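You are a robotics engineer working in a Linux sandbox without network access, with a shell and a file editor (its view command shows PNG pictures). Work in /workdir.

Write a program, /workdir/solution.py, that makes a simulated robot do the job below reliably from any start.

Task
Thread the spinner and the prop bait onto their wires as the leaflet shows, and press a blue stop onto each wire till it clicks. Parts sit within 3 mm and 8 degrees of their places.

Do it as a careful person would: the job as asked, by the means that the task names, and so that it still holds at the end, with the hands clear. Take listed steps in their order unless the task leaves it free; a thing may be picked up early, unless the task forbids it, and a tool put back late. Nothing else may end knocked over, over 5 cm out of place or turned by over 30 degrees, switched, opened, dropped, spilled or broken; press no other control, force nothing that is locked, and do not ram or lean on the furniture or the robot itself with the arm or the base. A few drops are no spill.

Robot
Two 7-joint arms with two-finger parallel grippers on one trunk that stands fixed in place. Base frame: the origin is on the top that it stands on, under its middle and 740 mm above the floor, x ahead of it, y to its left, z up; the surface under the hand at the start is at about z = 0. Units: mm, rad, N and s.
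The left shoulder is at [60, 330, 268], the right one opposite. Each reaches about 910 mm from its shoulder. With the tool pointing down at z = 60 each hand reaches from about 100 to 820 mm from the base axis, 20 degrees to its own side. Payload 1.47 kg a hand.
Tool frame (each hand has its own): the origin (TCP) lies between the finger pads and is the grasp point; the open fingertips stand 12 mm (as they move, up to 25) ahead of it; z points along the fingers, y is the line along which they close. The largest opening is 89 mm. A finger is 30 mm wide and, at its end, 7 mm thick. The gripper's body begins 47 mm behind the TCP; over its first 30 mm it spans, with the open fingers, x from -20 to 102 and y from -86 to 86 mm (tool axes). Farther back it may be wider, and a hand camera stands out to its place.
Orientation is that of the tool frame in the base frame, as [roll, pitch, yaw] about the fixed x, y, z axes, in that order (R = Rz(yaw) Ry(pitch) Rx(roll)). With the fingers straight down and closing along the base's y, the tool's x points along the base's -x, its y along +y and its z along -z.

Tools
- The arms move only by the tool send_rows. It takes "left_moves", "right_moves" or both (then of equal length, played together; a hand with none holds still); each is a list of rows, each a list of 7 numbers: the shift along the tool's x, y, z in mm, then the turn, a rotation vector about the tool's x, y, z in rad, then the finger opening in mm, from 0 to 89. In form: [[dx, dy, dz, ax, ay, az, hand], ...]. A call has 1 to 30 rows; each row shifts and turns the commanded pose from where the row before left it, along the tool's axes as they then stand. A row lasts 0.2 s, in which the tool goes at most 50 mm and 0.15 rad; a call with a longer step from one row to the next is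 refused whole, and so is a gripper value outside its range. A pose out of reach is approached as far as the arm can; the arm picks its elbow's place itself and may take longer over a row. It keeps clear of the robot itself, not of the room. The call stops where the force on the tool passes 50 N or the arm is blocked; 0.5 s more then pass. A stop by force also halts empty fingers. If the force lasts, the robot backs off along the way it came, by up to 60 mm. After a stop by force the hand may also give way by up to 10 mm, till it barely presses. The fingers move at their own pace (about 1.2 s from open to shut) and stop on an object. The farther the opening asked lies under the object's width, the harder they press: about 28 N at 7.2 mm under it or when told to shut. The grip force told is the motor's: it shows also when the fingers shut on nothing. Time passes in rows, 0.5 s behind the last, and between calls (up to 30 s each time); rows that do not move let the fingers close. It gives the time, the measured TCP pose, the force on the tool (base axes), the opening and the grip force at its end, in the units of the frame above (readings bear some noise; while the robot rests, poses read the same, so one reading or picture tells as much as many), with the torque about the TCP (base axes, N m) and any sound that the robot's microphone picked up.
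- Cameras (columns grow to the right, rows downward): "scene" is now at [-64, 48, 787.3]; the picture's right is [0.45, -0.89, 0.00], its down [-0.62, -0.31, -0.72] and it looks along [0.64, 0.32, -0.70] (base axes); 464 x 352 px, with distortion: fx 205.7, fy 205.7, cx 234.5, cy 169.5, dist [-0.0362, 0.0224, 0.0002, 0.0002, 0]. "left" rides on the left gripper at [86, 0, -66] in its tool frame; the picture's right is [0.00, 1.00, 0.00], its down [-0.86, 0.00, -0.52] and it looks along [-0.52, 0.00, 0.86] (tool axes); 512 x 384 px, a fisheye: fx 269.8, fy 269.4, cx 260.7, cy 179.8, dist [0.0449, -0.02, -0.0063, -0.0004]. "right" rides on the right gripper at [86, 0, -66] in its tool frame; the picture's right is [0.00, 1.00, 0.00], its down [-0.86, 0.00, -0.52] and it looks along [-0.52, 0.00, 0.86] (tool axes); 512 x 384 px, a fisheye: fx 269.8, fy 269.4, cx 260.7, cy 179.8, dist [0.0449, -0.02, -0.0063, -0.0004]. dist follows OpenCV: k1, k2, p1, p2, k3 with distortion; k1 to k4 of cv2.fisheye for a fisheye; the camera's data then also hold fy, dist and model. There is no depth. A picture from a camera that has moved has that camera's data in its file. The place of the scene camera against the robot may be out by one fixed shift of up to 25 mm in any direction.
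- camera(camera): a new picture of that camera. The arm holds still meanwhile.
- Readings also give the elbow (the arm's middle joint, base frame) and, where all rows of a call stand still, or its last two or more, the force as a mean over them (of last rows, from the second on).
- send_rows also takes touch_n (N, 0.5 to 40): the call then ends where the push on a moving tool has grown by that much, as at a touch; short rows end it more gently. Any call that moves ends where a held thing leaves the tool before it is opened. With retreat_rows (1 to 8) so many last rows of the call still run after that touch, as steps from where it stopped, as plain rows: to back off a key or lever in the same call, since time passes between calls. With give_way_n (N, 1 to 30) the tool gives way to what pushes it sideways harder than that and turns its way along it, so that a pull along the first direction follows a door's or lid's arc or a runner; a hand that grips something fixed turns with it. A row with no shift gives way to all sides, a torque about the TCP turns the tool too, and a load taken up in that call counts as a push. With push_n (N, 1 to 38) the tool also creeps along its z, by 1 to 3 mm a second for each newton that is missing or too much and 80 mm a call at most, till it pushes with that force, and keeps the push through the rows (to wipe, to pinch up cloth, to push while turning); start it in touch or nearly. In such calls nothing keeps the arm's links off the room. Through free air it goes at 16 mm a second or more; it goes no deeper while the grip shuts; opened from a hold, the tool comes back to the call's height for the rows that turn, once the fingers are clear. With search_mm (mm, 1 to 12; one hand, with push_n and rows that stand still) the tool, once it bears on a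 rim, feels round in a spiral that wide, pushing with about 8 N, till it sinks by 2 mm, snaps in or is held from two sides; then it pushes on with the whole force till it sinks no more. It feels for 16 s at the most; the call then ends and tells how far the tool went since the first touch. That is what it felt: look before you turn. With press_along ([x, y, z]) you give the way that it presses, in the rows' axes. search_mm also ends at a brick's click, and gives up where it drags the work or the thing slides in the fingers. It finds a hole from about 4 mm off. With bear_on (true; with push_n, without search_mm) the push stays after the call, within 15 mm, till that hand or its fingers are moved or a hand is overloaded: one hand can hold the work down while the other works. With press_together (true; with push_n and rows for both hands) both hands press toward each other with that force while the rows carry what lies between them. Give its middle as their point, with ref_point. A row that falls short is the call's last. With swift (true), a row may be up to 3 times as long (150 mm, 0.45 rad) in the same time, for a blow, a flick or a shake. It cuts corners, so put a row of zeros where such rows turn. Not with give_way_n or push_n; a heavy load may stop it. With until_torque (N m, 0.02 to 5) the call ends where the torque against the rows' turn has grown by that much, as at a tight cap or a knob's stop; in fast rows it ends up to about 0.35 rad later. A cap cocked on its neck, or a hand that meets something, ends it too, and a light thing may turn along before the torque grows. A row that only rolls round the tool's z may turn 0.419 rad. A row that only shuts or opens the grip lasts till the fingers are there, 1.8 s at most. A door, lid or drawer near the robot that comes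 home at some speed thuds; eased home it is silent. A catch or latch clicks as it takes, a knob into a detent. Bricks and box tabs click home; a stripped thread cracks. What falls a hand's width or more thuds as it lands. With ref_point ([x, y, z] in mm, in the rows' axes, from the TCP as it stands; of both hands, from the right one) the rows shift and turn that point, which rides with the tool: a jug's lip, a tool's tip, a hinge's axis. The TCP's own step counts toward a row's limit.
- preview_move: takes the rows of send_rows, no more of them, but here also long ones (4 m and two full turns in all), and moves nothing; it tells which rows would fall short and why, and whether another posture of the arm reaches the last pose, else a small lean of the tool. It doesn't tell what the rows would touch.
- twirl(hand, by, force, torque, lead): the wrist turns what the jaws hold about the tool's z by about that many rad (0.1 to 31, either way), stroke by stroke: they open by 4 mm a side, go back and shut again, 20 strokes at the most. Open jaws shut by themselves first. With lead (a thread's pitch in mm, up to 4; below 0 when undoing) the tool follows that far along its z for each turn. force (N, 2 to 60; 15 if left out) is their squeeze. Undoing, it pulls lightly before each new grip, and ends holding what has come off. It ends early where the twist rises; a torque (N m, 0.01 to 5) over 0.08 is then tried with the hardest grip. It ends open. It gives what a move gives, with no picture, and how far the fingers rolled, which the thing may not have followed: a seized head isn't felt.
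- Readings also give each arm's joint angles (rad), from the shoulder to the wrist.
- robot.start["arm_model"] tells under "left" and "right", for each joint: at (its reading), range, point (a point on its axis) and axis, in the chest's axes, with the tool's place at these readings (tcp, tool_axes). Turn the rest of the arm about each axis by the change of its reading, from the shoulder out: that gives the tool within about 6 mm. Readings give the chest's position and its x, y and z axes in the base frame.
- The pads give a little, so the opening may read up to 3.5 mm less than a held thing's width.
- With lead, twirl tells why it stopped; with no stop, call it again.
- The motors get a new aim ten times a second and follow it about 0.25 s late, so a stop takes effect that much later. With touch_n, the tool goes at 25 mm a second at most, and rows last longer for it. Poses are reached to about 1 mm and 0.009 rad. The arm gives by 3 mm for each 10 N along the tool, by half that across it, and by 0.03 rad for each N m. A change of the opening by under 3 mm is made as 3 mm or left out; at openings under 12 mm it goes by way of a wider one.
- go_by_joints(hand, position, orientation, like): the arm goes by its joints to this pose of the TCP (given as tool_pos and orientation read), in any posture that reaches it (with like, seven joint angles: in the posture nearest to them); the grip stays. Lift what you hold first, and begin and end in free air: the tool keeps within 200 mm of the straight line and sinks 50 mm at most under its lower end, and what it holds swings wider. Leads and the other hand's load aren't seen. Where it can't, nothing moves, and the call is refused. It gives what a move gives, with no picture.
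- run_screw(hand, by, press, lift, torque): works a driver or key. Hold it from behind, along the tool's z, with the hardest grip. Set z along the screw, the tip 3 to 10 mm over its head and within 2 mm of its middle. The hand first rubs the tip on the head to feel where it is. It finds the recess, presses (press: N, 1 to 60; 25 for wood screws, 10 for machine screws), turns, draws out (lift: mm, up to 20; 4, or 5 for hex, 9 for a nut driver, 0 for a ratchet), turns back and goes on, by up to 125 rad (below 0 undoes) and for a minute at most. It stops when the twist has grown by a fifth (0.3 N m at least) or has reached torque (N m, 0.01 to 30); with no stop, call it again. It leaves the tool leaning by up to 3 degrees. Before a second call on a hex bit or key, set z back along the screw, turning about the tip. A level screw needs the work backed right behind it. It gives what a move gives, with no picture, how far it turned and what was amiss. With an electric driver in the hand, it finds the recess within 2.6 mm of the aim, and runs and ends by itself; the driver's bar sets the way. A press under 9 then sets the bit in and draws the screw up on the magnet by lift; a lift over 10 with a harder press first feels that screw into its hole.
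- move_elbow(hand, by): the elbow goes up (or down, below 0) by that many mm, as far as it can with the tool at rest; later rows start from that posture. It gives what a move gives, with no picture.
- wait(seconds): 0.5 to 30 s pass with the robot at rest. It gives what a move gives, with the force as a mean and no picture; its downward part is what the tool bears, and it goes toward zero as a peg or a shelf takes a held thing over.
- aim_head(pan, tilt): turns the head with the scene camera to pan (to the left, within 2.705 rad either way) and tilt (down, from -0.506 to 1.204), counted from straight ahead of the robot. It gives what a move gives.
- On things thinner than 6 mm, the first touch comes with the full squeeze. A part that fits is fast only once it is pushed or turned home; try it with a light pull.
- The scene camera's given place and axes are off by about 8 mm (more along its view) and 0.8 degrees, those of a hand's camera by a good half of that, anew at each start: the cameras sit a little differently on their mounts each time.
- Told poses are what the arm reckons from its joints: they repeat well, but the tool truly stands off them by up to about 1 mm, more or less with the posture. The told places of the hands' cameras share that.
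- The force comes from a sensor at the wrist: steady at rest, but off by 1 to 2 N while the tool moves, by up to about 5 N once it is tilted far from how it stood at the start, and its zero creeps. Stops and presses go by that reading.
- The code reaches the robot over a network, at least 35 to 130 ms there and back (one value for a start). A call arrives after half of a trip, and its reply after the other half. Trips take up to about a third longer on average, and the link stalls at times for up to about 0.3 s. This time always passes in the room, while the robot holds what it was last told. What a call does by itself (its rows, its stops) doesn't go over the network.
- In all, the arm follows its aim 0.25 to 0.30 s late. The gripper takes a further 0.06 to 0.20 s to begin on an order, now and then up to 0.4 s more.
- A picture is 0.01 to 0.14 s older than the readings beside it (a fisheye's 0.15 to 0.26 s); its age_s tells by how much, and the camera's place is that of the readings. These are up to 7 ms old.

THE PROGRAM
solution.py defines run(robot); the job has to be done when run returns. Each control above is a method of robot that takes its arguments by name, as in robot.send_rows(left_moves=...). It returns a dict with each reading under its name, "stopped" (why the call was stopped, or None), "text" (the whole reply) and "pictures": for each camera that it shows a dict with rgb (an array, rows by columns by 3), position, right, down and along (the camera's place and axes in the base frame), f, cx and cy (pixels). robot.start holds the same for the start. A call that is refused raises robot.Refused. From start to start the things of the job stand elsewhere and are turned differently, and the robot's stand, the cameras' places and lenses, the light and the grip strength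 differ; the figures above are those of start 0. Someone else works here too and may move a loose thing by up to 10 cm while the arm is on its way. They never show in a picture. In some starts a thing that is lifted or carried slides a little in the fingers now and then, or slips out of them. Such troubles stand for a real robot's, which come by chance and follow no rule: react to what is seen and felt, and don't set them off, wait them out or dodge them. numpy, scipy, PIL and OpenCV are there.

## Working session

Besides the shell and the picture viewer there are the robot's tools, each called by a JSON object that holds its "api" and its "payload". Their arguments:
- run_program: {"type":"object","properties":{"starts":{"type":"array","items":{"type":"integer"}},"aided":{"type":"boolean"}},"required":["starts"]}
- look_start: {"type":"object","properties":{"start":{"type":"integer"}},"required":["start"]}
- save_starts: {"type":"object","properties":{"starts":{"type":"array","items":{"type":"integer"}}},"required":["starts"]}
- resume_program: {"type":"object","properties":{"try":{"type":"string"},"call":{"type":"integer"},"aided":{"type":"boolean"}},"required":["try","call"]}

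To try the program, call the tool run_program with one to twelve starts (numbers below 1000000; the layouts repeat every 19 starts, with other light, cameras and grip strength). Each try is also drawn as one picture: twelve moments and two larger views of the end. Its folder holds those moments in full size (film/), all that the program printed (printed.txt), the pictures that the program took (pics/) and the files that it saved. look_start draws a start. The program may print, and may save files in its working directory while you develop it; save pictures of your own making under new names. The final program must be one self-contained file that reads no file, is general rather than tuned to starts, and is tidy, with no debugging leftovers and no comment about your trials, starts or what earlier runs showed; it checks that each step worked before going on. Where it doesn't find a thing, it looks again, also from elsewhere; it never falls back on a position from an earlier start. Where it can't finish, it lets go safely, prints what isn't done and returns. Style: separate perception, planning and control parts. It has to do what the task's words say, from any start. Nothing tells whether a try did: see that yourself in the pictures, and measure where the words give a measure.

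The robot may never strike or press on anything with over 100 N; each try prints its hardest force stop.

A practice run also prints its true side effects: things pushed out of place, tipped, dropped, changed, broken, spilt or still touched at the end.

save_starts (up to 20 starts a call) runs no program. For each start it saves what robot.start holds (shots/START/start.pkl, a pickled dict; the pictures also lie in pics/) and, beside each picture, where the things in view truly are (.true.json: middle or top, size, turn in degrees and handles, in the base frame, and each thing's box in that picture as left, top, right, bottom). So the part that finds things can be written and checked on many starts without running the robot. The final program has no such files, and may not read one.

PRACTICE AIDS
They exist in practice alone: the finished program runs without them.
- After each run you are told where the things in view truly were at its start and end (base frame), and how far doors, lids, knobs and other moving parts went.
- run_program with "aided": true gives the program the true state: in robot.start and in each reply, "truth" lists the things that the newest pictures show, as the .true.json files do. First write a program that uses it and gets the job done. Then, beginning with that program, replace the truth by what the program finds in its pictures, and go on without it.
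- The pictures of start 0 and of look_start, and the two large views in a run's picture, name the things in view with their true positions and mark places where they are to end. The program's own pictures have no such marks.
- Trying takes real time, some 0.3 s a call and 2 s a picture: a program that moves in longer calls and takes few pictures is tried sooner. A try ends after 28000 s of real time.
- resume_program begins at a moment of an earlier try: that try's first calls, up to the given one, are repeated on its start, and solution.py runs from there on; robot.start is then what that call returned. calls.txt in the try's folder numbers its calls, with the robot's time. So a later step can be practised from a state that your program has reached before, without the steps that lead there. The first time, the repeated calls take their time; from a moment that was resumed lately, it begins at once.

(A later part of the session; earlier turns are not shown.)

```bash
cd /workdir; rm -f tmp/EXP; sed -n 1,300p src/m_planner.py
```

```text
TRAVEL_HEIGHT = 270.0
BORE_LEAN = math.radians(46)        # at this lean the camera looks straight down the bore of a held part
FLOOR_GAP = 1.7                     # between the fingers and what the part rests on
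PAD_POINT = np.array([-10.0, 0.0, 20.0])        # about where a held part is, in the tool frame
TURNING_SLACK = 16.0                # by which the jaws open wider than a threaded part that is to be turned
# Beyond these angles the joints near their ends or wind the arm up; leaning back further, the elbow meets the trunk.
EASY_ANGLES = np.array([(-1.7, -0.8, -1.4, 0.0, -2.3, -1.0, -2.7), (1.7, 1.5, 1.4, 2.7, 2.3, 2.0, 2.7)])
SHOULDER_LIMIT = -1.08
FOLDED_ELBOW = 2.85                 # from here on the wrist comes near the robot's body
GREATEST_PACE = 4.5                 # where a joint has to go faster, the arm leaves the foreseen way
LEAST_DEXTERITY = 0.08              # below this lie the arm's dead spots, which a move by the joints cannot cross
CARRYING_LEVELS = (36, 52, 75, 105, 140)        # for the lowest point of a hand and what it carries
# The azimuths, leans and rolls of the hand, in degrees, that are tried on a stray part: at first, and in a tight spot.
SHIFTING_GRIDS = ((range(0, 360, 15), range(-24, 61, 12), (0,)), (range(0, 360, 6), range(-36, 67, 6), (0, -12, 12)))
RELEASE_AXES = ([tool_axes(0, lean) for lean in np.radians(range(-48, 79, 6))]
                + [turn([roll, 0, 0]) @ tool_axes(0, lean)
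                   for lean in np.radians(range(-48, 61, 12)) for roll in np.radians((-30, 30, -55, 55))])


def raised(pose, z=TRAVEL_HEIGHT):
    return Pose(np.array([pose.p[0], pose.p[1], max(z, pose.p[2])]), pose.R)


def facing(tool):
    """The level direction toward the camera's side of the hand."""
    return unit(np.cross(UP, tool.R[:, 1]) * [1, 1, 0])


def lean_of(tool):
    return math.atan2(tool.R[2, 0], -tool.R[2, 2])


def holding(held, foot, yaw):
    """The tool pose that holds a part upright with its foot there."""
    return Pose(foot, turn(UP * yaw)) @ held.inverse()


def spun(pose, centre, angle):
    """The pose turned about the plumb line through the centre."""
    R = turn(UP * angle)
    return Pose(centre + R @ (pose.p - centre), R @ pose.R)


def lowest_finger(tool, opening):
    return tool.apply(box_corners(finger_boxes(opening)).reshape(-1, 3))[:, 2].min()


def cheapest(candidates, appraise, tries=30):
    """The best plan from (least cost, candidate) pairs, and its cost. appraise gives (further cost, plan or None)."""
    best, best_cost = None, math.inf
    for cost, candidate in sorted(candidates, key=lambda pair: pair[0]):
        if cost >= best_cost - 0.4 or tries <= 0:
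            break
        result = appraise(candidate)
        if result and result[1] is not None and cost + result[0] < best_cost:
            best, best_cost = result[1], cost + result[0]
        if result and best is not None:
            tries -= 1 if result[1] is None else 6
    return best, best_cost


@dataclass(frozen=True)
class Grasp:
    kind: Kind
    tool: Pose
    held: Pose              # the part in the tool frame
    pad: np.ndarray         # where the pads touch it, in the tool frame
    width: float
    opening: float
    threads: bool = True    # else it only serves to set the part down somewhere better
    hover: Pose = None
    aside: Pose = None      # a second place to look from
    posture: np.ndarray = None

    @property
    def likely_openings(self):
        """Between which openings the shut fingers have got the part as planned."""
        return (self.width - 4 if self.threads else 4.0), self.width + 3

    def at_level(self, tool, level):
        """The pose moved up or down till the lowest point of the hand and the part is at this level."""
        points = np.vstack([self.held.apply(self.kind.outline), *box_corners(finger_boxes(self.width)),
                            *box_corners(PALM_BOXES)])
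        return tool.shifted((level - tool.apply(points)[:, 2].min()) * UP)

    def slid(self, by):
        return replace(self, held=self.held.shifted(by), pad=self.pad + by)

    def releases(self):
        """Costs, tool axes and tool heights for letting the part go on the bench, best so that it comes to stand."""
        kind, axes = self.kind, np.array([self.tool.R] + RELEASE_AXES)
        ups = axes[:, 2].T
        part, fingers, palm = (-(points.reshape(-1, 3) @ ups).min(0) for points in (
            self.held.apply(kind.outline), box_corners(finger_boxes(self.opening)), box_corners(PALM_BOXES)))
        heights = np.max([part, fingers + 1, palm + 12], 0)
        cosines = self.held.R[:, 2] @ ups
        tilts = np.arccos(np.clip(np.abs(cosines) if kind.either_way_up else cosines, -1, 1))
        if kind.winged:
            costs = 8 * np.maximum(0, tilts - 0.45)
        else:
            costs = 2 * np.minimum(tilts, 0.7 + np.abs(tilts - math.pi / 2)) + 4 * np.maximum(0, tilts - math.pi / 2)
        costs += 10 * kind.soft * np.minimum(tilts, 0.6)
        return costs + (heights - part) / 6 + 1.5 * np.abs(ups[1]), axes, heights


@dataclass(frozen=True)
class Stroke:
    """Tool poses to go through, after any from which to look, starting from a posture at travelling height."""
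    poses: tuple
    posture: np.ndarray
    lookouts: tuple = ()


@dataclass(frozen=True)
class Threading:
    yaw: float              # of the part
    lowest: float           # how far down the hand can carry the part's foot
    stroke: Stroke


@dataclass
class Setbacks:
    """What has not worked so far, so that the next plan is another one."""
    grasps: list = field(default_factory=list)
    postures: list = field(default_factory=list)
    dead_ends: int = 0      # how often the hand found no way to a part

    def count(self, tool):
        return sum(other.gap(tool)[0] < 45 and other.gap(tool)[1] < 0.4 for other in self.grasps)

    def near(self, part):
        return sum(norm(tool.p - part.middle) < 45 for tool in self.grasps)

    def shuns(self, q):
        return (np.abs(q[:, None] - np.reshape(self.postures, (-1, 7))).max(2) < 0.2).any(1)


class Planner:
    """Chooses poses and postures that the arm reaches and that keep it clear of what is on the bench."""

    def __init__(self, kinematics, scene, joints, setbacks, but=None):
        self.kinematics, self.scene, self.joints, self.setbacks = kinematics, scene, joints, setbacks
        self.space = Space(kinematics, scene, but)
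        self.tool = kinematics.pose(joints)

    # ---- the arm ----

    def radial(self, place):
        return azimuth_of(place - self.kinematics.shoulder)

    def off_radial(self, tool):
        return abs(wrap(azimuth_of(facing(tool)) - self.radial(tool.p)))

    def follow(self, q, start, poses, least_room=12.0):
        """For each posture, the cost of going on from its pose through these; infinite where the arm cannot."""
        kinematics, cost, live = self.kinematics, np.zeros(len(q)), np.arange(len(q))
        for before, pose in zip((start, *poses), poses):
            if not len(q):
                break
            previous, (q, pace) = q, kinematics.track(q, before, pose)
            room = self.space.arm_room(q)
            strain = (15 * np.maximum(0, 0.2 - kinematics.dexterity(q)) + np.maximum(0, 35 - room) / 8
                      + np.maximum(0, 520 - kinematics.chain(q)[0][:, 3, 2]) / 150
                      + 1.5 * np.abs(q - np.clip(q, *EASY_ANGLES)).sum(1) + 8 * np.maximum(0, q[:, 3] - FOLDED_ELBOW)
                      + np.maximum(0, pace - 2.5) + 0.3 * np.abs(q - previous).sum(1))
            good = (pace < GREATEST_PACE) & (room > least_room) & (q[:, 1] > SHOULDER_LIMIT)
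            cost[live] += np.where(good, strain / math.sqrt(len(poses)), np.inf)
            live, q = live[good], q[good]
        return cost

    def posture(self, poses):
        """(cost, posture or None): the best one over the first pose from which the arm can go through them all."""
        kinematics, high = self.kinematics, raised(poses[0])
        if not all(kinematics.may_reach(pose) for pose in poses):
            return 0.0, None
        q, good = kinematics.solve(high.p, high.R, np.vstack([self.joints, kinematics.seeds(high.p)]), 40, 0.2)
        q = q[good & ~self.setbacks.shuns(q)]
        q = q[np.unique(np.round(q / 0.25), axis=0, return_index=True)[1]]
        if not len(q):
            return 0.0, None
        on_the_way = kinematics.dexterity(np.linspace(self.joints, q, 12).reshape(-1, 7)).reshape(12, -1).min(0)
        cost = (0.15 * np.abs(q - self.joints).sum(1) + 0.8 * (on_the_way < LEAST_DEXTERITY)
                + self.follow(q, high, (high, high.toward(poses[0], 0.6), *poses)))
        return (float(cost.min()), q[cost.argmin()]) if np.isfinite(cost).any() else (0.0, None)

    def stroke(self, poses, lookouts=()):
        cost, posture = self.posture(tuple(lookouts) + tuple(poses))
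        return cost, None if posture is None else Stroke(tuple(poses), posture, tuple(lookouts))

    def route(self, posture, stride):
        """Postures to go by up to this one, or None. They keep the hand high and leave out the arm's dead spots."""
        kinematics, chance = self.kinematics, np.random.default_rng(len(self.setbacks.postures))
        distance = norm(kinematics.pose(posture).p - self.tool.p)
        count = int(max(np.abs(posture - self.joints).max() / 0.7, distance / stride)) + 1
        least = min(LEAST_DEXTERITY, 0.8 * kinematics.dexterity([self.joints, posture]).min())
        for size, lift, straight in itertools.product(np.linspace(0, 1.5, 16), (0, 50, 110, 180), (True, False)):
            shares = np.linspace(0, 1, count + 1 + (lift > 0) + 2 * (size > 0))[:, None]
            elbow, wrist, *bends = min(1.0, 3 * size) * chance.normal(0, (0.6, 0.9, 0.2 * size, 0.4 * size))
            swerve = np.sin(math.pi * shares) * [elbow, bends[0], -elbow, 0, wrist, bends[1], -wrist]
            even = self.joints + shares * (posture - self.joints) + swerve
            _, _, p, R = kinematics.chain(even)
            places = np.linspace(p[0], p[-1], len(p)) if straight else p
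            places[:, 2] = np.maximum(places[:, 2], TRAVEL_HEIGHT + lift)
            q = np.vstack([self.joints, kinematics.solve(places, R, even, 25, 0.15)[0][1:-1], posture])
            fine = np.vstack([np.linspace(a, b, 13)[1:] for a, b in zip(q, q[1:])])
            tools = [Pose(*pose) for pose in zip(*kinematics.chain(fine)[2:])]
            if (np.abs(np.diff(q, axis=0)).max() < 1.5 and not self.setbacks.shuns(q[1:-1]).any()
                    and kinematics.dexterity(fine).min() > least and self.space.arm_room(fine).min() > 12
                    and fine[:, 1].min() > min(SHOULDER_LIMIT, self.joints[1]) - 0.05
                    and all(tool.p[2] > TRAVEL_HEIGHT - 22 and self.space.hand_room(tool, 40) > 10 for tool in tools)):
                return q[1:]
        return None

    def can_go(self, poses):
        """Whether the arm gets through these poses along straight lines from where it is, without much strain."""
        return self.follow(self.joints[None], self.tool, tuple(in_steps((self.tool, *poses), 60, 0.3)))[0] < 9

    def can_carry(self, grasp, poses, room):
        """Whether the hand and its part have this much room all along the way."""
        return all(self.space.load_room((tool @ grasp.held).apply(grasp.kind.outline)) > room
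                   and self.space.hand_room(tool, grasp.width) > room for tool in (poses[0], *in_steps(poses, 12, 0.1)))

    def low_way(self, grasp, goals, onward):
        """Start, end and goal of a straight way that leads under or over one of the goals, or None.

        The way is no higher than need be, so that the part cannot fall far.
        """
        ways = ((raised(self.tool, grasp.at_level(self.tool, level).p[2]), grasp.at_level(goal, level), goal)
                for level, goal in itertools.product(CARRYING_LEVELS, goals))
        free = (way for way in ways if self.can_carry(grasp, (raised(way[1], way[2].p[2]), way[1], way[0]), 10))
        return next((way for way in itertools.islice(free, 4) if self.can_go(way + onward)), None)

    def way_room(self, a, b, opening):
        count = int(norm(b.p - a.p) / 14) + 2
        return min(self.space.hand_room(a.toward(b, share), opening) for share in np.linspace(0, 1, count))

    # ---- picking ----

    @staticmethod
    def pad_points(R, height, width, opening):
        """Places on the pads for the part that keep the fingers off the floor, each with its margin to the edge."""
        slope_x, slope_y, slope_z = R[2]
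        spare = height - FLOOR_GAP - abs(slope_y) * (opening / 2 + 7)
        even = min(7.5, spare / (abs(slope_x) - slope_z))
        for x, most in ((even - 15, 7.5), (-4.0, 7.5), (15 - even, 7.5), (-10.0, 5.0), (-11.9, 3.1), (11.9, 3.1)):
            depth = min(most, (spare - PAD_HALF_WIDTH * abs(slope_x) - x * slope_x) / -slope_z)
            margin = min(depth, PAD_HALF_WIDTH - abs(x))
            if margin > 2.7:
                yield margin, np.array([x, 0.0, tip_reach(width) - depth])

    def _grasps(self, part, pose, point, R, width, cost):
        """(cost, grasp) for the ways to take the part at this point with these tool axes."""
        if R[2, 2] > -0.4 or not self.kinematics.may_reach(Pose(point - 20 * R[:, 2], R), 12.0):
            return
        rough = Pose(point, R)
        nearby = norm((self.tool.p - point)[:2]) < 35 and self.tool.p[2] < TRAVEL_HEIGHT - 30
        cost += 1.5 * (ramp(self.tool.gap(rough)[1], 0.1, 0.35) if nearby else 1.0) + 2.5 * self.setbacks.count(rough)
        cost += 1.2 * self.off_radial(rough) * math.hypot(R[0, 2], R[1, 2]) + 2 * abs(R[2, 1])
        height = point[2] - part.skin[:, 2].min()
        for slack, slack_cost in ((14, 0.0), (7, 0.7)):
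            for margin, pad in self.pad_points(R, height, width, width + slack):
                tool = Pose(point - R @ pad, R)
                yield (cost + slack_cost + 0.25 * (7.5 - margin) + 0.02 * (pad[0] + PAD_HALF_WIDTH),
                       Grasp(part.kind, tool, tool.inverse() @ pose, pad, width, width + slack))

    def _fits(self, grasp):
        """Whether the fingers find room, and meet the part nowhere but between their pads."""
        return (self.space.hand_room(grasp.tool, grasp.opening) > 0.9
                and box_distance(grasp.held.apply(grasp.kind.skin), finger_boxes(grasp.width + 2)).min() > -0.5)

    def _ways_in(self, grasp):
        """(room, hover) for the ways to bring the open fingers round the part: straight down, or along themselves."""
        tool, opening = grasp.tool, grasp.opening
        part = Part(grasp.kind, tool @ grasp.held)
        wire = self.scene.caught_on(part)
        rise = max(35.0, part.skin[:, 2].max() + 16 - lowest_finger(tool, opening),
                   wire.tip + 12 - part.skin[:, 2].min() if wire else 0.0)
        for way in [UP] + [tool.R[:, 2] / tool.R[2, 2]] * (not grasp.threads and not wire):
            hover = tool.shifted(rise * way)
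            passing = min(box_distance(tool.toward(hover, share).local(part.skin), finger_boxes(opening)).min()
                          for share in (0.15, 0.35, 0.6))
            yield min(self.way_room(tool.shifted(4 * way), hover, opening), passing + 2,
                      self.way_room(hover, raised(hover), opening) - 2), hover

    def _approach(self, grasp, out_of_reach):
        """(cost, the grasp with its way in or None), or nothing where the hand has no room."""
        tool, opening, key = grasp.tool, grasp.opening, np.round(grasp.tool.R, 2).tobytes()
        if out_of_reach.count(key) > 1 or not self._fits(grasp):
            return None
        room, hover = next((way for way in self._ways_in(grasp) if way[0] > 1.2), (0.0, None))
        if hover is None:
            return None
        for offset in (-55 * facing(tool), 50 * tool.R[:, 1], -50 * tool.R[:, 1], 45 * UP):
            aside = hover.shifted(offset + 15 * UP)
            if min(self.way_room(raised(aside), aside, opening), self.way_room(aside, hover, opening)) > 5:
                cost, posture = self.posture((aside, hover, tool))
                if posture is not None:
                    return cost + 0.5 * max(0.0, 5.5 - room), replace(grasp, hover=hover, aside=aside, posture=posture)
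```

```bash
cd /workdir; sed -n 300,575p src/m_planner.py; cat src/l_space.py
```

```text
                    return cost + 0.5 * max(0.0, 5.5 - room), replace(grasp, hover=hover, aside=aside, posture=posture)
                if self.posture((hover, tool))[1] is None:
                    break
        out_of_reach.append(key)
        return 0.0, None

    def hovers_over(self, grasp):
        distance, angle = self.tool.gap(grasp.hover)
        return distance < 25 and angle < 0.35

    def can_go_on(self, grasp):
        """Whether the hand can go on to the grasp from where it hovers."""
        return (self.way_room(self.tool, grasp.hover, grasp.opening) > 1
                and np.isfinite(self.follow(self.joints[None], self.tool, (grasp.hover, grasp.tool), 5.0)[0]))

    def grasp(self, part, wire):
        """A grasp from which the part can be threaded, or None."""
        kind, candidates, threadings, out_of_reach = part.kind, [], {}, []
        if not part.bore_known or (kind.soft and not part.upright):
            return None
        for pose in part.both_ways:
            reference = -UP if abs(part.axis[2]) < 0.6 else part.middle - self.kinematics.shoulder
            spins = azimuth_of(pose.R.T @ reference) + np.arange(24) * math.pi / 12
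            for spin, lean, (rank, height) in itertools.product(
                    (0.0, math.pi) if kind.winged else spins, np.radians((10, 22, 34, 46, 58, 70, 80, 90, 100)),
                    enumerate(kind.grip_heights)):
                candidates += self._grasps(part, pose, pose.apply(height * UP), pose.R @ tool_axes(spin, lean),
                                           kind.grip_width, 4 * abs(lean - BORE_LEAN) + 0.6 * rank)

        def appraise(grasp):
            result = self._approach(grasp, out_of_reach)
            if result is None or result[1] is None:
                return result
            key = np.round(np.append(grasp.held.R if kind.yaw_period else grasp.held.R[:, 2], grasp.pad / 40), 1)
            if key.tobytes() not in threadings:
                threadings[key.tobytes()] = self.threading(grasp, wire)
            threading, cost = threadings[key.tobytes()]
            return result[0] + cost, result[1] if threading else None

        return cheapest(candidates, appraise, 40 if kind.yaw_period else 24)[0]

    @staticmethod
    def _pinch(part, point, R):
        """Where jaws with these axes meet the part round this point: the middle, the width, and how skew they grip."""
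        local = (part.skin - point) @ R
        local = local[(np.abs(local[:, 0]) < PAD_HALF_WIDTH) & (local[:, 2] < 6)]
        low, high = local[:, 1].min(), local[:, 1].max()
        a, b = local[local[:, 1] < low + 0.6].mean(0), local[local[:, 1] > high - 0.6].mean(0)
        middle = (a + b) / 2
        return point + R[:, 1] * (low + high) / 2, high - low, (norm((b - a)[::2]) + norm(middle[::2])) / (high - low)

    def _shiftings(self, part, axes):
        """(cost, grasp) for the ways to pinch the part anywhere along its bore with any of these tool axes."""
        kind = part.kind
        heights = kind.grip_heights + (kind.height / 2,) + (kind.height / 4,) * (kind.height > 20)
        for R, height in itertools.product(axes, dict.fromkeys(heights)):
            middle, width, skew = self._pinch(part, part.pose.apply(height * UP), R)
            if skew < 1.0 and width < 65:
                for cost, grasp in self._grasps(part, part.pose, middle, R, width, 4 * skew):
                    yield (cost + 0.5 * abs(lean_of(grasp.tool) - 0.3) + grasp.releases()[0].min(),
                           replace(grasp, threads=False))

    def shifting(self, part):
        """Any grasp that lifts the part, so that it can be set down somewhere better; or None."""
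        lying = abs(part.axis[2]) < 0.6
        first = part.yaw if part.kind.winged else azimuth_of(part.axis) if lying else self.radial(part.middle)
        for azimuths, leans, rolls in SHIFTING_GRIDS:
            axes = [tool_axes(first + azimuth, lean) @ turn([roll, 0, 0])
                    for azimuth, lean, roll in itertools.product(*map(np.radians, (azimuths, leans, rolls)))]
            axes = [R for R in axes if self.space.palm_room(Pose(part.middle - 20 * R[:, 2], R), 20) > -10]
            out_of_reach = []
            grasp = cheapest(self._shiftings(part, axes), lambda grasp: self._approach(grasp, out_of_reach), 18)[0]
            if grasp:
                return grasp
        return None

    def free_places(self):
        """(cost, place) for open places on the bench that the arm reaches with ease."""
        shoulder = self.kinematics.shoulder * [1, 1, 0]
        places = np.array([shoulder + distance * heading(azimuth) for distance in range(380, 661, 20)
                           for azimuth in np.arange(-0.8, 0.8, 0.04)])
        places = places[self.scene.well_on_bench(places)]
        room = np.minimum(cKDTree(self.space.coarse[:, :2]).query(places[:, :2])[0], 70)
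        costs = (70 - room) / 8 + np.abs(np.linalg.norm(places - shoulder, axis=1) - 500) / 100
        chosen = []
        for i in np.argsort(costs):
            if len(chosen) < 8 and room[i] > 30 and all(norm(places[i] - other) > 40 for _, other in chosen):
                chosen.append((costs[i], places[i]))
        return chosen

    def setting_down(self, grasp):
        """A stroke that sets the held part down in the open, or None."""
        releases, candidates = sorted(zip(*grasp.releases()), key=lambda release: release[0])[:5], []
        for (place_cost, place), (cost, R, height), angle in itertools.product(
                self.free_places(), releases, np.arange(12) * math.pi / 6):
            tool, outward = Pose(height * UP, turn(UP * angle) @ R), heading(self.radial(place))
            part = Part(grasp.kind, tool @ grasp.held)
            cost += place_cost + 1.5 * (norm(tool.R[:2, 2]) - tool.R[:, 2] @ outward) - facing(tool) @ outward * 0.3
            cost += norm((place - self.tool.p)[:2]) / 400 + 0.2 * tool.gap(self.tool)[1]
            if not part.upright:
                cost += 2 - 2 * max(pose.R[:, 2] @ outward for pose in part.both_ways)
            candidates.append((cost, tool.shifted(place - part.middle * [1, 1, 0])))

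        def appraise(tool):
            if self.way_room(tool, raised(tool), grasp.opening) > 4:
                return self.stroke((tool.shifted(20 * UP), tool))
            return None

        return cheapest(candidates, appraise, 12)[0]

    # ---- threading ----

    def views_beside(self, tool, opening):
        """(grey, side, pose) for poses beside this one that see the holder; grey if no wood lies behind a held part."""
        holder, leaflet, options = self.scene.holder, self.scene.leaflet, []
        lean = min(lean_of(tool), BORE_LEAN + 0.06)
        R = tool_axes(azimuth_of(facing(tool)), lean)
        base = Pose(tool.apply(PAD_POINT) - R @ PAD_POINT + 15 * (lean_of(tool) - lean) * UP, R)
        for back, side in itertools.product((70, 45, 100, 10), (50, -50, 75, -75, 110, -110)):
            pose = base.shifted(side * R[:, 1] - (back + 120 * (lean - BORE_LEAN)) * facing(tool))
            eye, pad = pose.apply(CAMERA_MOUNT.p), pose.apply(PAD_POINT)
            behind = eye + (pad - eye) * (eye[2] - holder.TOP) / max(eye[2] - pad[2], 30)
            grey = holder.covers(behind, 24) or (leaflet and leaflet.pose.local(behind)[1] > -24)
            options.append((bool(grey), side, pose))
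        for option in sorted(options, key=lambda option: (option[0], abs(option[1]) > 100)):
            if min(self.way_room(option[2], tool, opening), self.way_room(option[2], raised(option[2]), opening)) > 6:
                yield option

    def lookouts(self, tool, opening):
        """Two poses, to the left and to the right of this one, to see the holder from; or none."""
        options = self.views_beside(tool, opening)
        _, side, last = next(options, (None, 0, None))
        return next(((pose, last) for _, other, pose in options if side * other < 0), ())

    def low_approach(self, grasp, stroke):
        """A low way to beside the stroke, as its start, two poses to look from and one to rise to; or None."""
        if self.tool.p[2] > stroke.poses[0].p[2] - 30:
            return None
        options = sorted(self.views_beside(stroke.poses[0], grasp.opening),
                         key=lambda option: 150 * option[0] + abs(option[1]) + norm(option[2].p - self.tool.p))
        way = self.low_way(grasp, [pose for _, _, pose in options[:10]], stroke.poses)
        return way and (way[0], way[1].toward(way[0], 55 / max(55, way[0].gap(way[1])[0])), way[1], way[2])

    def over_wires(self, grasp, wire, yaw):
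        """The tool pose that holds the part over its wire, clear of both tips."""
        hang = -min(grasp.kind.outline[:, 2].min(), lowest_finger(grasp.held.inverse(), grasp.width), 0.0)
        return holding(grasp.held, self.scene.holder.on_wire(wire, PROP_BAIT.tip + hang + 16), yaw)

    def threading(self, grasp, wire):
        """(plan or None, cost) for bringing a held part down its wire."""
        kind, held, holder = grasp.kind, grasp.held, self.scene.holder
        seat, candidates = self.scene.seat(kind, wire), []
        for yaw in holder.yaw + np.arange(24) * math.pi / 12:
            askew = abs(wrap(yaw - holder.yaw, kind.yaw_period)) if kind.yaw_period else 0.0
            over = self.over_wires(grasp, wire, yaw)
            cost = 1.8 * (askew > 0.1) + 0.3 * askew + 0.7 * self.off_radial(over) + 0.3 * over.gap(grasp.tool)[1]
            candidates.append((cost, (yaw, over)))

        def appraise(candidate):
            (yaw, over), lowest = candidate, math.inf
            if not self.kinematics.may_reach(over):
                return None
            for z in np.linspace(wire.tip + 10, seat, int((wire.tip + 10 - seat) / 4) + 2):
                tool = holding(held, holder.on_wire(wire, z), yaw)
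                if self.space.palm_room(tool, grasp.opening) < 4 or min(
                        self.space.finger_room(tool, width) for width in (grasp.width, grasp.opening)) < 0.4:
                    break
                lowest = z
            lookouts = self.lookouts(over, grasp.opening) if lowest < max(seat, wire.tip - 14) + 1 else ()
            if not lookouts:
                return None
            for z in dict.fromkeys((lowest, max(lowest, wire.tip - 30))):
                cost, stroke = self.stroke((over, holding(held, holder.on_wire(wire, z), yaw)), lookouts)
                if stroke:
                    return cost + (z - seat) / (25 if kind.yaw_period else 50), Threading(yaw, z, stroke)
            return 0.0, None

        return cheapest(candidates, appraise, 20)

    def _round_wire(self, arc, opening):
        """A stroke that comes down to an arc of poses round a wire, from which the hand can rise again; or None."""
        if not (all(self.space.palm_room(tool, opening) > 5 for tool in arc)
                and all(self.way_room(tool, raised(tool), opening) > 2.5 for tool in (arc[0], arc[-1]))):
            return None
        over = arc[0].shifted((PROP_BAIT.tip + 22 - lowest_finger(arc[0], opening)) * UP)
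        lookouts = self.lookouts(over, opening)
        return self.stroke([over] + arc, lookouts) if lookouts else None

    def turning(self, part, by):
        """A stroke that takes a threaded part between the jaws and turns it by that much or a part of it; or None."""
        kind, candidates = part.kind, []
        point, opening = part.pose.apply(kind.grip_heights[0] * UP), kind.grip_width + TURNING_SLACK
        other_way = by - math.copysign(kind.yaw_period, by)
        for spin, lean, x, (angle, cost) in itertools.product(
                np.arange(0, 6.2, math.pi if kind.winged else math.pi / 6), np.radians((0, 15, 30, 46, 58)),
                (-10.5, 0, 10.5), ((by, 0), (other_way, abs(other_way) - abs(by)), (by / 2, 3), (by / 4, 6))):
            R, pad = part.pose.R @ tool_axes(spin, lean), np.array([x, 0, tip_reach(kind.grip_width) - 4])
            tool = Pose(point - R @ pad, R)
            grasp = Grasp(kind, tool, tool.inverse() @ part.pose, pad, kind.grip_width, opening)
            candidates.append((cost + self.off_radial(spun(tool, point, angle / 2)) * math.sin(lean), (grasp, angle)))

        def appraise(candidate):
            grasp, angle = candidate
            arc = [spun(grasp.tool, point, a) for a in np.linspace(0, angle, int(abs(angle) / 0.25) + 2)]
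            free = self._fits(grasp) and all(self.space.hand_room(tool, grasp.width) > 0.3 for tool in arc)
            return self._round_wire(arc, opening) if free else None

        return cheapest(candidates, appraise, 14)[0]

    @staticmethod
    def _behind_wing(part, point, R, pad, sense, gap):
        """The shut fingertips, backed round the wire from a wing's point till they clear it by the gap; or None."""
        places = [spun(Pose(point, R), part.pose.p, -sense * lag).p - R @ pad for lag in np.arange(0, 1.4, 0.02)]
        distances = box_distance((part.skin - np.array(places)[:, None]) @ R, finger_boxes(0)[[0, 1, 4, 5]])
        first = np.argmax(distances.min(1) > gap)
        on_wing = norm((part.skin[distances[first].argmin()] - part.pose.p)[:2]) > 2 * HUB_RADIUS
        return Pose(places[first], R) if first and on_wing else None

    def nudging(self, part, by):
        """A stroke in which the shut fingertips push a threaded part round by a wing, by that much; or None."""
        turns = [(0.0, 3.5)] + [(angle, 0.0) for angle in np.linspace(0, by, int(abs(by) / 0.3) + 2)] + [(by, 2.0)]

        def appraise(candidate):
            (point, R, pad), arc = candidate, []
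            for angle, gap in turns:
                turned = Part(part.kind, spun(part.pose, part.pose.p, angle))
                arc.append(self._behind_wing(turned, turned.pose.apply(point), R, pad, np.sign(by), gap))
                if arc[-1] is None or self.space.hand_room(arc[-1], 0) < 1.5:
                    return None
            way_down = [arc[0].shifted(z * UP) for z in (6, 12, 20)]
            clear = min(box_distance(tool.local(part.skin), finger_boxes(0)).min() for tool in way_down)
            return self._round_wire(arc, 0) if clear > 2.5 else None

        candidates = []
        for point, swing, lean, x in itertools.product(
                part.kind.wing_points, np.arange(-8, 9) * math.pi / 12, np.radians((0, 30, 52, 62)), (-10, 0, 10)):
            R, pad = tool_axes(self.radial(part.middle) + swing, lean), np.array([x, 0, tip_reach(0) - 6])
            candidates.append((0.5 * lean + abs(swing) * (0.2 + math.sin(lean)), (point, R, pad)))
        return cheapest(candidates, appraise, 14)[0]

    def pressing(self, wire):
        """A stroke that brings the shut fingertips straight down on the wire's stop, or None."""
        top = self.scene.holder.on_wire(wire, PROP_BAIT.tip + STOP.height + 8 + tip_reach(0))

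        def appraise(azimuth):
            over = Pose(top, tool_axes(azimuth, 0.0))
            lookouts = self.lookouts(over, 0)
            return self.stroke((over, over.shifted(-35 * UP)), lookouts) if lookouts else None

        return cheapest([(0.4 * abs(a), self.radial(top) + a) for a in np.arange(-3, 3.1, 0.5)], appraise)[0]

    # ---- looking ----

    def viewing(self, place, azimuth, slant, distance):
        """A stroke to where the camera sees the place from this far, about along the azimuth and so far off plumb."""
        def appraise(pose):
            if lowest_finger(pose, 0) < 22 or self.way_room(pose, raised(pose), 0) < 12:
                return None
            return self.stroke((pose,))

        candidates = []
        for (swing, steeper, cost), turn_by, lean in itertools.product(
                ((0, 0, 0), (0.4, 0, 2), (-0.4, 0, 2), (0, 0.3, 3)), np.arange(-6, 6) * math.pi / 6,
                np.radians((-15, 0, 15, 31, 46, 60))):
            R = tool_axes(azimuth + swing + turn_by, lean)
            toward_camera = math.cos(slant - steeper) * UP - math.sin(slant - steeper) * heading(azimuth + swing)
            pose = Pose(place + distance * toward_camera - R @ CAMERA_MOUNT.p, R)
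            x, y, z = unit((pose @ CAMERA_MOUNT).local(place))
            if z > 0.73 and -0.45 < y < (0.02 if abs(x) < 0.3 else 0.3):
                candidates.append((cost + 4 * (1 - z) + self.off_radial(pose) * math.sin(abs(lean)), pose))
        return cheapest(candidates, appraise, 12)[0]


def segment_distance(points, a, b):
    """Distances (n, m) of m points from n segments."""
    ab = (b - a)[:, None]
    ap = points[None] - a[:, None]
    along = np.clip((ap * ab).sum(-1) / np.maximum((ab * ab).sum(-1), 1e-9), 0, 1)
    return np.linalg.norm(ap - along[..., None] * ab, axis=-1)


class Space:
    """What stands on the bench, as points on its surfaces, and the room that is left for the arm."""

    PALM_MARGIN = 4.0

    def __init__(self, kinematics, scene, but):
        self.kinematics, self.wall_room = kinematics, scene.wall_room
        self.points = points = scene.obstacles(but)
        self.tree = cKDTree(points)
        self.coarse = self._thinned(points, 5.0)
        self.tall = self._thinned(points[points[:, 2] > 45], 12.0)

    @staticmethod
    def _thinned(points, cell):
        points = points[np.argsort(-points[:, 2])]
        return points[np.unique(np.floor(points / cell), axis=0, return_index=True)[1]]

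    def finger_room(self, tool, opening):
        near = self.points[self.tree.query_ball_point(tool.apply([0, 0, -10]), 45 + opening / 2 + 20)]
        if not len(near):
            return 20.0
        return float(min(20.0, box_distance(tool.local(near), finger_boxes(opening)).min()))

    def palm_room(self, tool, opening):
        boxes = np.concatenate([PALM_BOXES, finger_boxes(opening)[[3, 7]]])
        corners = tool.apply(box_corners(boxes).reshape(-1, 3))
        room = min(corners[:, 2].min(), self.wall_room(np.vstack([corners, tool.apply([0, 0, 40])])).min())
        local = tool.local(self.coarse)
        near = local[(np.abs(local - [25, 0, -110]) < [110, 110, 105]).all(1)]
        if len(near):
            room = min(room, box_distance(near, boxes).min())
        return float(min(20.0, room - self.PALM_MARGIN))

    def hand_room(self, tool, opening):
        return min(self.finger_room(tool, opening), self.palm_room(tool, opening))

    def load_room(self, points):
        return float(min(20.0, points[:, 2].min(), self.tree.query(points, distance_upper_bound=20)[0].min()))

    def arm_room(self, q):
        """For each posture, how far the links from the shoulder to the flange stay from everything."""
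        points, axes, p, R = self.kinematics.chain(q)
        shoulder, elbow, wrist = points[:, 1], points[:, 3], points[:, 5]
        back, side = axes[:, 4], axes[:, 5]
        forearm, fork = wrist + 320 * back, wrist + 160 * back
        bow, housing = wrist + 70 * back + 52 * side, wrist + 54 * side
        head, flange = p - 250 * R[:, :, 2], p - 195 * R[:, :, 2]
        links = [(shoulder, elbow, 75), (elbow, forearm, 62), (forearm, fork, 48), (fork, wrist, 43), (fork, bow, 43),
                 (bow, housing, 43), (wrist - 16 * side, housing, 45), (wrist, head, 46), (wrist, flange, 42),
                 (head, flange, 43)]
        room = np.full(len(p), np.inf)
        for a, b, radius in links:
            to_bench_or_wall = np.min([a[:, 2] - 20, b[:, 2] - 20, self.wall_room(a), self.wall_room(b)], 0)
            room = np.minimum(room, to_bench_or_wall - radius)
            if len(self.tall) and min(a[:, 2].min(), b[:, 2].min()) < self.tall[:, 2].max() + radius + 40:
                room = np.minimum(room, segment_distance(self.tall, a, b).min(1) - radius)
        return np.minimum(room, 40.0)
```

```bash
cd /workdir; rm -rf tmp/src_before49; cp -r src tmp/src_before49; cat tmp/ed.py; cat tmp/RESUME; cat tmp/JAM; cat tmp/ev.sh; grep -n "white bead" runs/042_start31/dbg.txt | head; sed -n 1,80p dev.py
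```

```text
class Ed:
    def __init__(s,p): s.p='/workdir/src/'+p if '/' not in p else p; s.s=open(s.p).read()
    def rep(s,a,b):
        assert s.s.count(a)==1,(a,s.s.count(a)); s.s=s.s.replace(a,b); return s
    def between(s,a,b,new):
        assert s.s.count(a)==1,(a,s.s.count(a)); i=s.s.index(a); j=s.s.index(b,i); s.s=s.s[:i]+new+s.s[j:]; return s
    def __enter__(s): return s
    def __exit__(s,t,*a):
        if t is None: open(s.p,'w').write(s.s)
def _resume(robot,n,count):
    global find_scene
    job=Job(robot); job.steps_left=list(STEPS[n:]); fs0=find_scene
    def fs(*a):
        sc=fs0(*a)
        for kind,wire in STEPS[:n]: sc.stack(wire,sc.seated(kind,wire,sc.holder.yaw))
        return sc
    find_scene=fs; first=job.first_survey
    def f():
        first(); job.steps_left=job.steps_left[:count]; job.first_seen=[p for p in job.first_seen if p.middle[2]<45]
    job.first_survey=f; job.run()
def tb(arm,tag=''):
    arm.look(); T=STATE['truth']
    b=[(t['centre'],t['yaw'],t['tilt']) for t in T if t['name']=='white bead' and t['centre'][2]>40]; h=[(t['centre'],t['yaw'],t['tilt']) for t in T if t['name']=='wire holder']
    print(tag,'tcp',arm.pose.p,'F',arm.force,'op',arm.opening,b,h)
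#!/bin/bash
# notable events of runs
for r in "$@"; do echo "### $r"; grep -E "=====|SLIP|MISSED|touched|no route|no grasp|refused|REFUSED|swing off|STOPPED|short|wriggled|look for|set down|SHIFT|enter False|real time|turning|turned" runs/$r/dbg.txt | awk '{ if ($2=="=====") {h=$0; next} if (h!="") {print h; h=""} print }' | cut -c1-170; done
18:[31] settled white bead above 2.8
19:[31] settled white bead above 0.5
28:[31] [('skirt', [559.0, 503.0, 21.0], 1.0), ('red bead', [527.0, 428.0, 7.0], 1.0), ('bullet weight', [759.0, 582.0, 14.0], 1.0), ('head', [639.0, 216.0, 13.0], 1.0), ('white bead', [394.0, 169.0, 19.0], 1.0), ('white bead', [866.0, 424.0, 7.0], -0.0), ('red bead', [494.0, 542.0, 7.0], 1.0), ('spinner blade', [546.0, 353.0, 7.0], -0.7), ('striped body', [339.0, 319.0, 36.0], 1.0), ('stop', [326.0, 220.0, 6.0], -0.0), ('stop', [751.0, 381.0, 19.0], 1.0), ('propeller', [428.0, 218.0, 27.0], 1.0), ('propeller', [394.0, 272.0, 26.0], 1.0)]
86:[101] ===== white bead prop bait 179.0
91:[109] again white bead [394.4 168.2  20. ] [0. 0. 1.] 1.09 2
92:[109] settled white bead above 1.0
114:[136] on wire white bead -135
120:[151] on wire white bead -135
125:[165] settled white bead above 131.2
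126:[165] look for white bead [(array([582.6, 285.4, 152.8]), array([ 0.1, -0.1,  1. ]))]
"""development helpers: loads the sources into one namespace"""
import glob,pickle,json,os,sys,time
for _f in sorted(glob.glob(os.environ.get('SRC','/workdir/src')+'/*.py'))+['/workdir/hooks.py']:
    exec(compile(open(_f).read(),_f,'exec'))
def load(f): return pickle.load(open(f,'rb'))
CAMERA_PLACE=CAMERA_MOUNT.p
```

```bash
cd /workdir; sed -n 86,150p runs/042_start31/dbg.txt | cut -c1-200; cat hooks.py | head -120
```

```text
[101] ===== white bead prop bait 179.0
[101] grasp [393.9 168.7  19. ] az -41 lean 46 Lt 46 pad [-11.3   0.   21.2] z 7  op 28.2 [ 1.4 -0.7 -0.4  2.6  2.3 -0.6 -2.3]
[107] view 26
[109] view 27
[109] posture drift [-0.49, -0.02, 0.52, 0.02, -0.05, 0.06, 0.13] [40.]
[109] again white bead [394.4 168.2  20. ] [0. 0. 1.] 1.09 2
[109] settled white bead above 1.0
[113] closed 14.4 [-0.3  0.   0.2]
[114] load [0.4 0.  0.1]
[115] load [ 0.4 -0.2  0. ]
[116] view 28
[116] in hand -0.0 score 68 next 47
[116] thread plan -41 135 59.882352941176464 [-0.2 -0.2 -0.1  2.3  1.   0.8 -1.7]
[116] low way [array([388.2, 173.4,  77.1]), array([456.9, 255.3,  69.8]), array([492.1, 297.3,  66. ]), array([492.1, 297.3, 222. ])]
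[118] view 29
[120] view 30
[120] in hand 0.2 score 131 next 77
[120] support 158
[120] holder [0.5 0.8 0. ] -0.1
[125] enter True [  2.   -2.1 -13.8] [ 0.4 -1.   2.4]
[128]   feel 4.8
[129]   stopped at 145.0 [ 0.2 -0.2  1.2]
[130]   stopped at 145.0 [ 0.7 -0.3  1. ]
[130] seated 93.0 [ 0.7 -0.3  1. ]
[134] view 31
[136] view 32
[136] support 240
[136] holder [-0.6 -0.3  0. ] -0.2
[136] on wire white bead -135
[136] shows 80 1.0 -0.11
[142] view 33
[151] view 34
[151] support 182
[151] holder [-0.4 -0.7  0. ] 0.3
[151] on wire white bead -135
[151] shows 142 0.99 0.0
[156] view 35
[160] view 36
[165] view 37
[165] settled white bead above 131.2
[165] look for white bead [(array([582.6, 285.4, 152.8]), array([ 0.1, -0.1,  1. ]))]
[165] no grasp [582.6 285.4 152.8] [ 0.1 -0.1  1. ]
[169] view 38
[173] view 39
[178] view 40
[188] view 41
[193] view 42
[197] view 43
[197] round [646.7 338.1  21. ] 0.54
[197] round [569. 262.  21.] 0.35
[197] again white bead [582.5 286.1 154.7] [ 0.1 -0.1  1. ] 0.82 5
[197] settled white bead above 133.1
[197] grasp [582.5 286.1 154.7] az -51 lean 38 Lt 46 pad [-10.8   0.   20.8] z 7  op 28.2 [-0.2 -0.2  0.   2.3  0.8  0.9 -1.6]
[205] view 44
[207] view 45
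[207] posture drift [-0.06, 0.0, 0.06, -0.0, -0.0, 0.0, 0.01] [40.]
[207] round [646.7 338.1  21. ] 0.62
[207] round [570.8 265.5  21. ] 0.29
[207] again white bead [582.4 286.5 154.5] [ 0.1 -0.1  1. ] 0.73 7
[207] settled white bead above 132.8
[211] closed 13.4 [-0.2  0.2  0. ]
[212] short 4.4 0.01
[212] load [  1.3   1.7 -11.6]
[213] MISSED 12.8
[216] no grasp [582.4 286.5 154.5] [ 0.1 -0.1  1. ]
"""development hooks: DBG lines in the sources are stripped from the final file"""
np.set_printoptions(precision=1,suppress=True,linewidth=220)
CALLS=[]; LOG=[]; VIEWS=[]; STATE={}
def DBG(*a):
    LOG.append(' '.join(str(x) for x in a))
    if STATE.get('file'): STATE['file'].write(f"[{STATE.get('calls',0)}] "+LOG[-1]+'\n'); STATE['file'].flush()
    elif STATE.get('echo'): print(LOG[-1])
def DBG_VIEW(v):
    VIEWS.append(dict(pic=v.picture,tool=(v.tool.p,v.tool.R),opening=v.opening,mount=(v.eye.mount.p,v.eye.mount.R),gains=v.eye.gains,truth=STATE.get('truth'),call=STATE.get('calls')))
    DBG('view',len(VIEWS)-1)
def DBG_SCENE(job):
    s=job.scene; m=CAMERA_MOUNT.inverse()@job.arm.eye.mount
    DBG('mount',m.p,rotvec_of(m.R)*1000,'holder',s.holder.pose.p,round(math.degrees(s.holder.yaw),1),'boards',len(s.boards),s.other_board is not None,s.leaflet is not None)
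    DBG([(p.kind.name,p.middle.round().tolist(),round(p.axis[2].item(),1)) for p in s.loose])
def DBG_GRASP(job,part,g):
    if g is None: DBG('no grasp',part.middle,part.axis); return
    DBG('grasp',part.middle,'az',round(math.degrees(azimuth_of(facing(g.tool)))),'lean',round(math.degrees(math.asin(g.tool.R[2,0]))),'Lt',round(math.degrees(angle_between(g.held.R[:,2],-UP))),'pad',g.pad,'z',round(g.held.local(g.pad)[2]),'' if g.threads else 'SHIFT','op',g.opening,g.posture)
def DBG_TRUTH(job,kind,held,wire): pass
class Spy:
    def __init__(s,r): s._r=r; s.start=r.start; s.Refused=r.Refused
    def __getattr__(s,n):
        f=getattr(s._r,n)
        def g(**k):
            try: r=f(**k)
            except s.Refused as e: DBG('REFUSED',n,e); raise
            STATE['calls']=STATE.get('calls',0)+1
            CALLS.append((n,k,{a:b for a,b in r.items() if a not in('pictures','truth','arm_model')}))
            if n=='camera': STATE['truth']=r.get('truth')
            return r
        return g
def dev_run(robot,main):
    STATE['file']=open('dbg.txt','w'); t=time.time(); DBG(os.getcwd())
    if os.path.exists('/workdir/tmp/INJECT'): with_drops(float(open('/workdir/tmp/INJECT').read()))
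    try: main(Spy(robot))
    finally:
        DBG('real time',round(time.time()-t)); pickle.dump(VIEWS,open('views.pkl','wb')); pickle.dump(CALLS,open('calls.pkl','wb'))
def DBG_SLIDE(kind,slides,score):
    i=score.argmax(); far=np.abs(slides-slides[i])>1.6; STATE['slide']=(slides,score)
    DBG('in hand',round(slides[i],1),'score',round(score[i]),'next',round(score[far].max()))
def with_drops(chance):
    """practice: lets parts fall on purpose, and goes on after a step that fails"""
    import traceback,random
    take,do_step=Job.take,Job.do_step; rng=random.Random(); plan={}
    def take2(self,part,grasp):
        ok=take(self,part,grasp)
        if ok and plan.pop('due',False): plan['in']=rng.choice([0,1,1,1,2,2,2,3,3,4,5,6,7,8])
        return ok
    def wrapped(f):
        def g(self,*a,**k):
            if self.held_width and 'in' in plan:
                plan['in']-=1
                if plan['in']<0:
                    del plan['in']; DBG('INJECT',self.pose.p); w=self.held_width
                    self._note(self.robot.send_rows(left_moves=[[0.]*6+[w+10.]])); self._note(self.robot.send_rows(left_moves=[[0.]*7]))
            return f(self,*a,**k)
        return g
    def do2(self,kind,wire):
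        plan.clear(); plan['due']=rng.random()<(0.9 if kind.winged else chance)
        try: do_step(self,kind,wire)
        except Exception as e:
            DBG('FAILED STEP',kind.name,repr(e) if isinstance(e,Unfinished) else traceback.format_exc()); plan.clear(); self.wind_up()
    Job.take,Job.do_step,Arm.move,Arm.swing=take2,do2,wrapped(Arm.move),wrapped(Arm.swing)
KINDS=(RED_BEAD, WHITE_BEAD, STOP, BULLET, HEAD, BODY, SKIRT, BLADE, PROPELLER)
def DBG_YAW(job,wire,level):
    part=job.scene.threaded([wire])[level]; T=STATE.get('truth') or []; H=[t for t in T if t['name']=='wire holder']
    t=[t for t in T if H and t['name'].endswith(part.kind.name) and abs(t['centre'][2]-part.middle[2])<6 and norm(np.subtract(t['centre'],H[0]['centre'])[:2])<75]
    DBG('yaw',part.kind.name,round(part.middle[2]),'seen',round(math.degrees(job.scene.askew(wire,level)),1),'true',t and round(math.degrees(wrap(math.radians(t[0]['yaw']-H[0]['yaw']),part.kind.yaw_period))))
```

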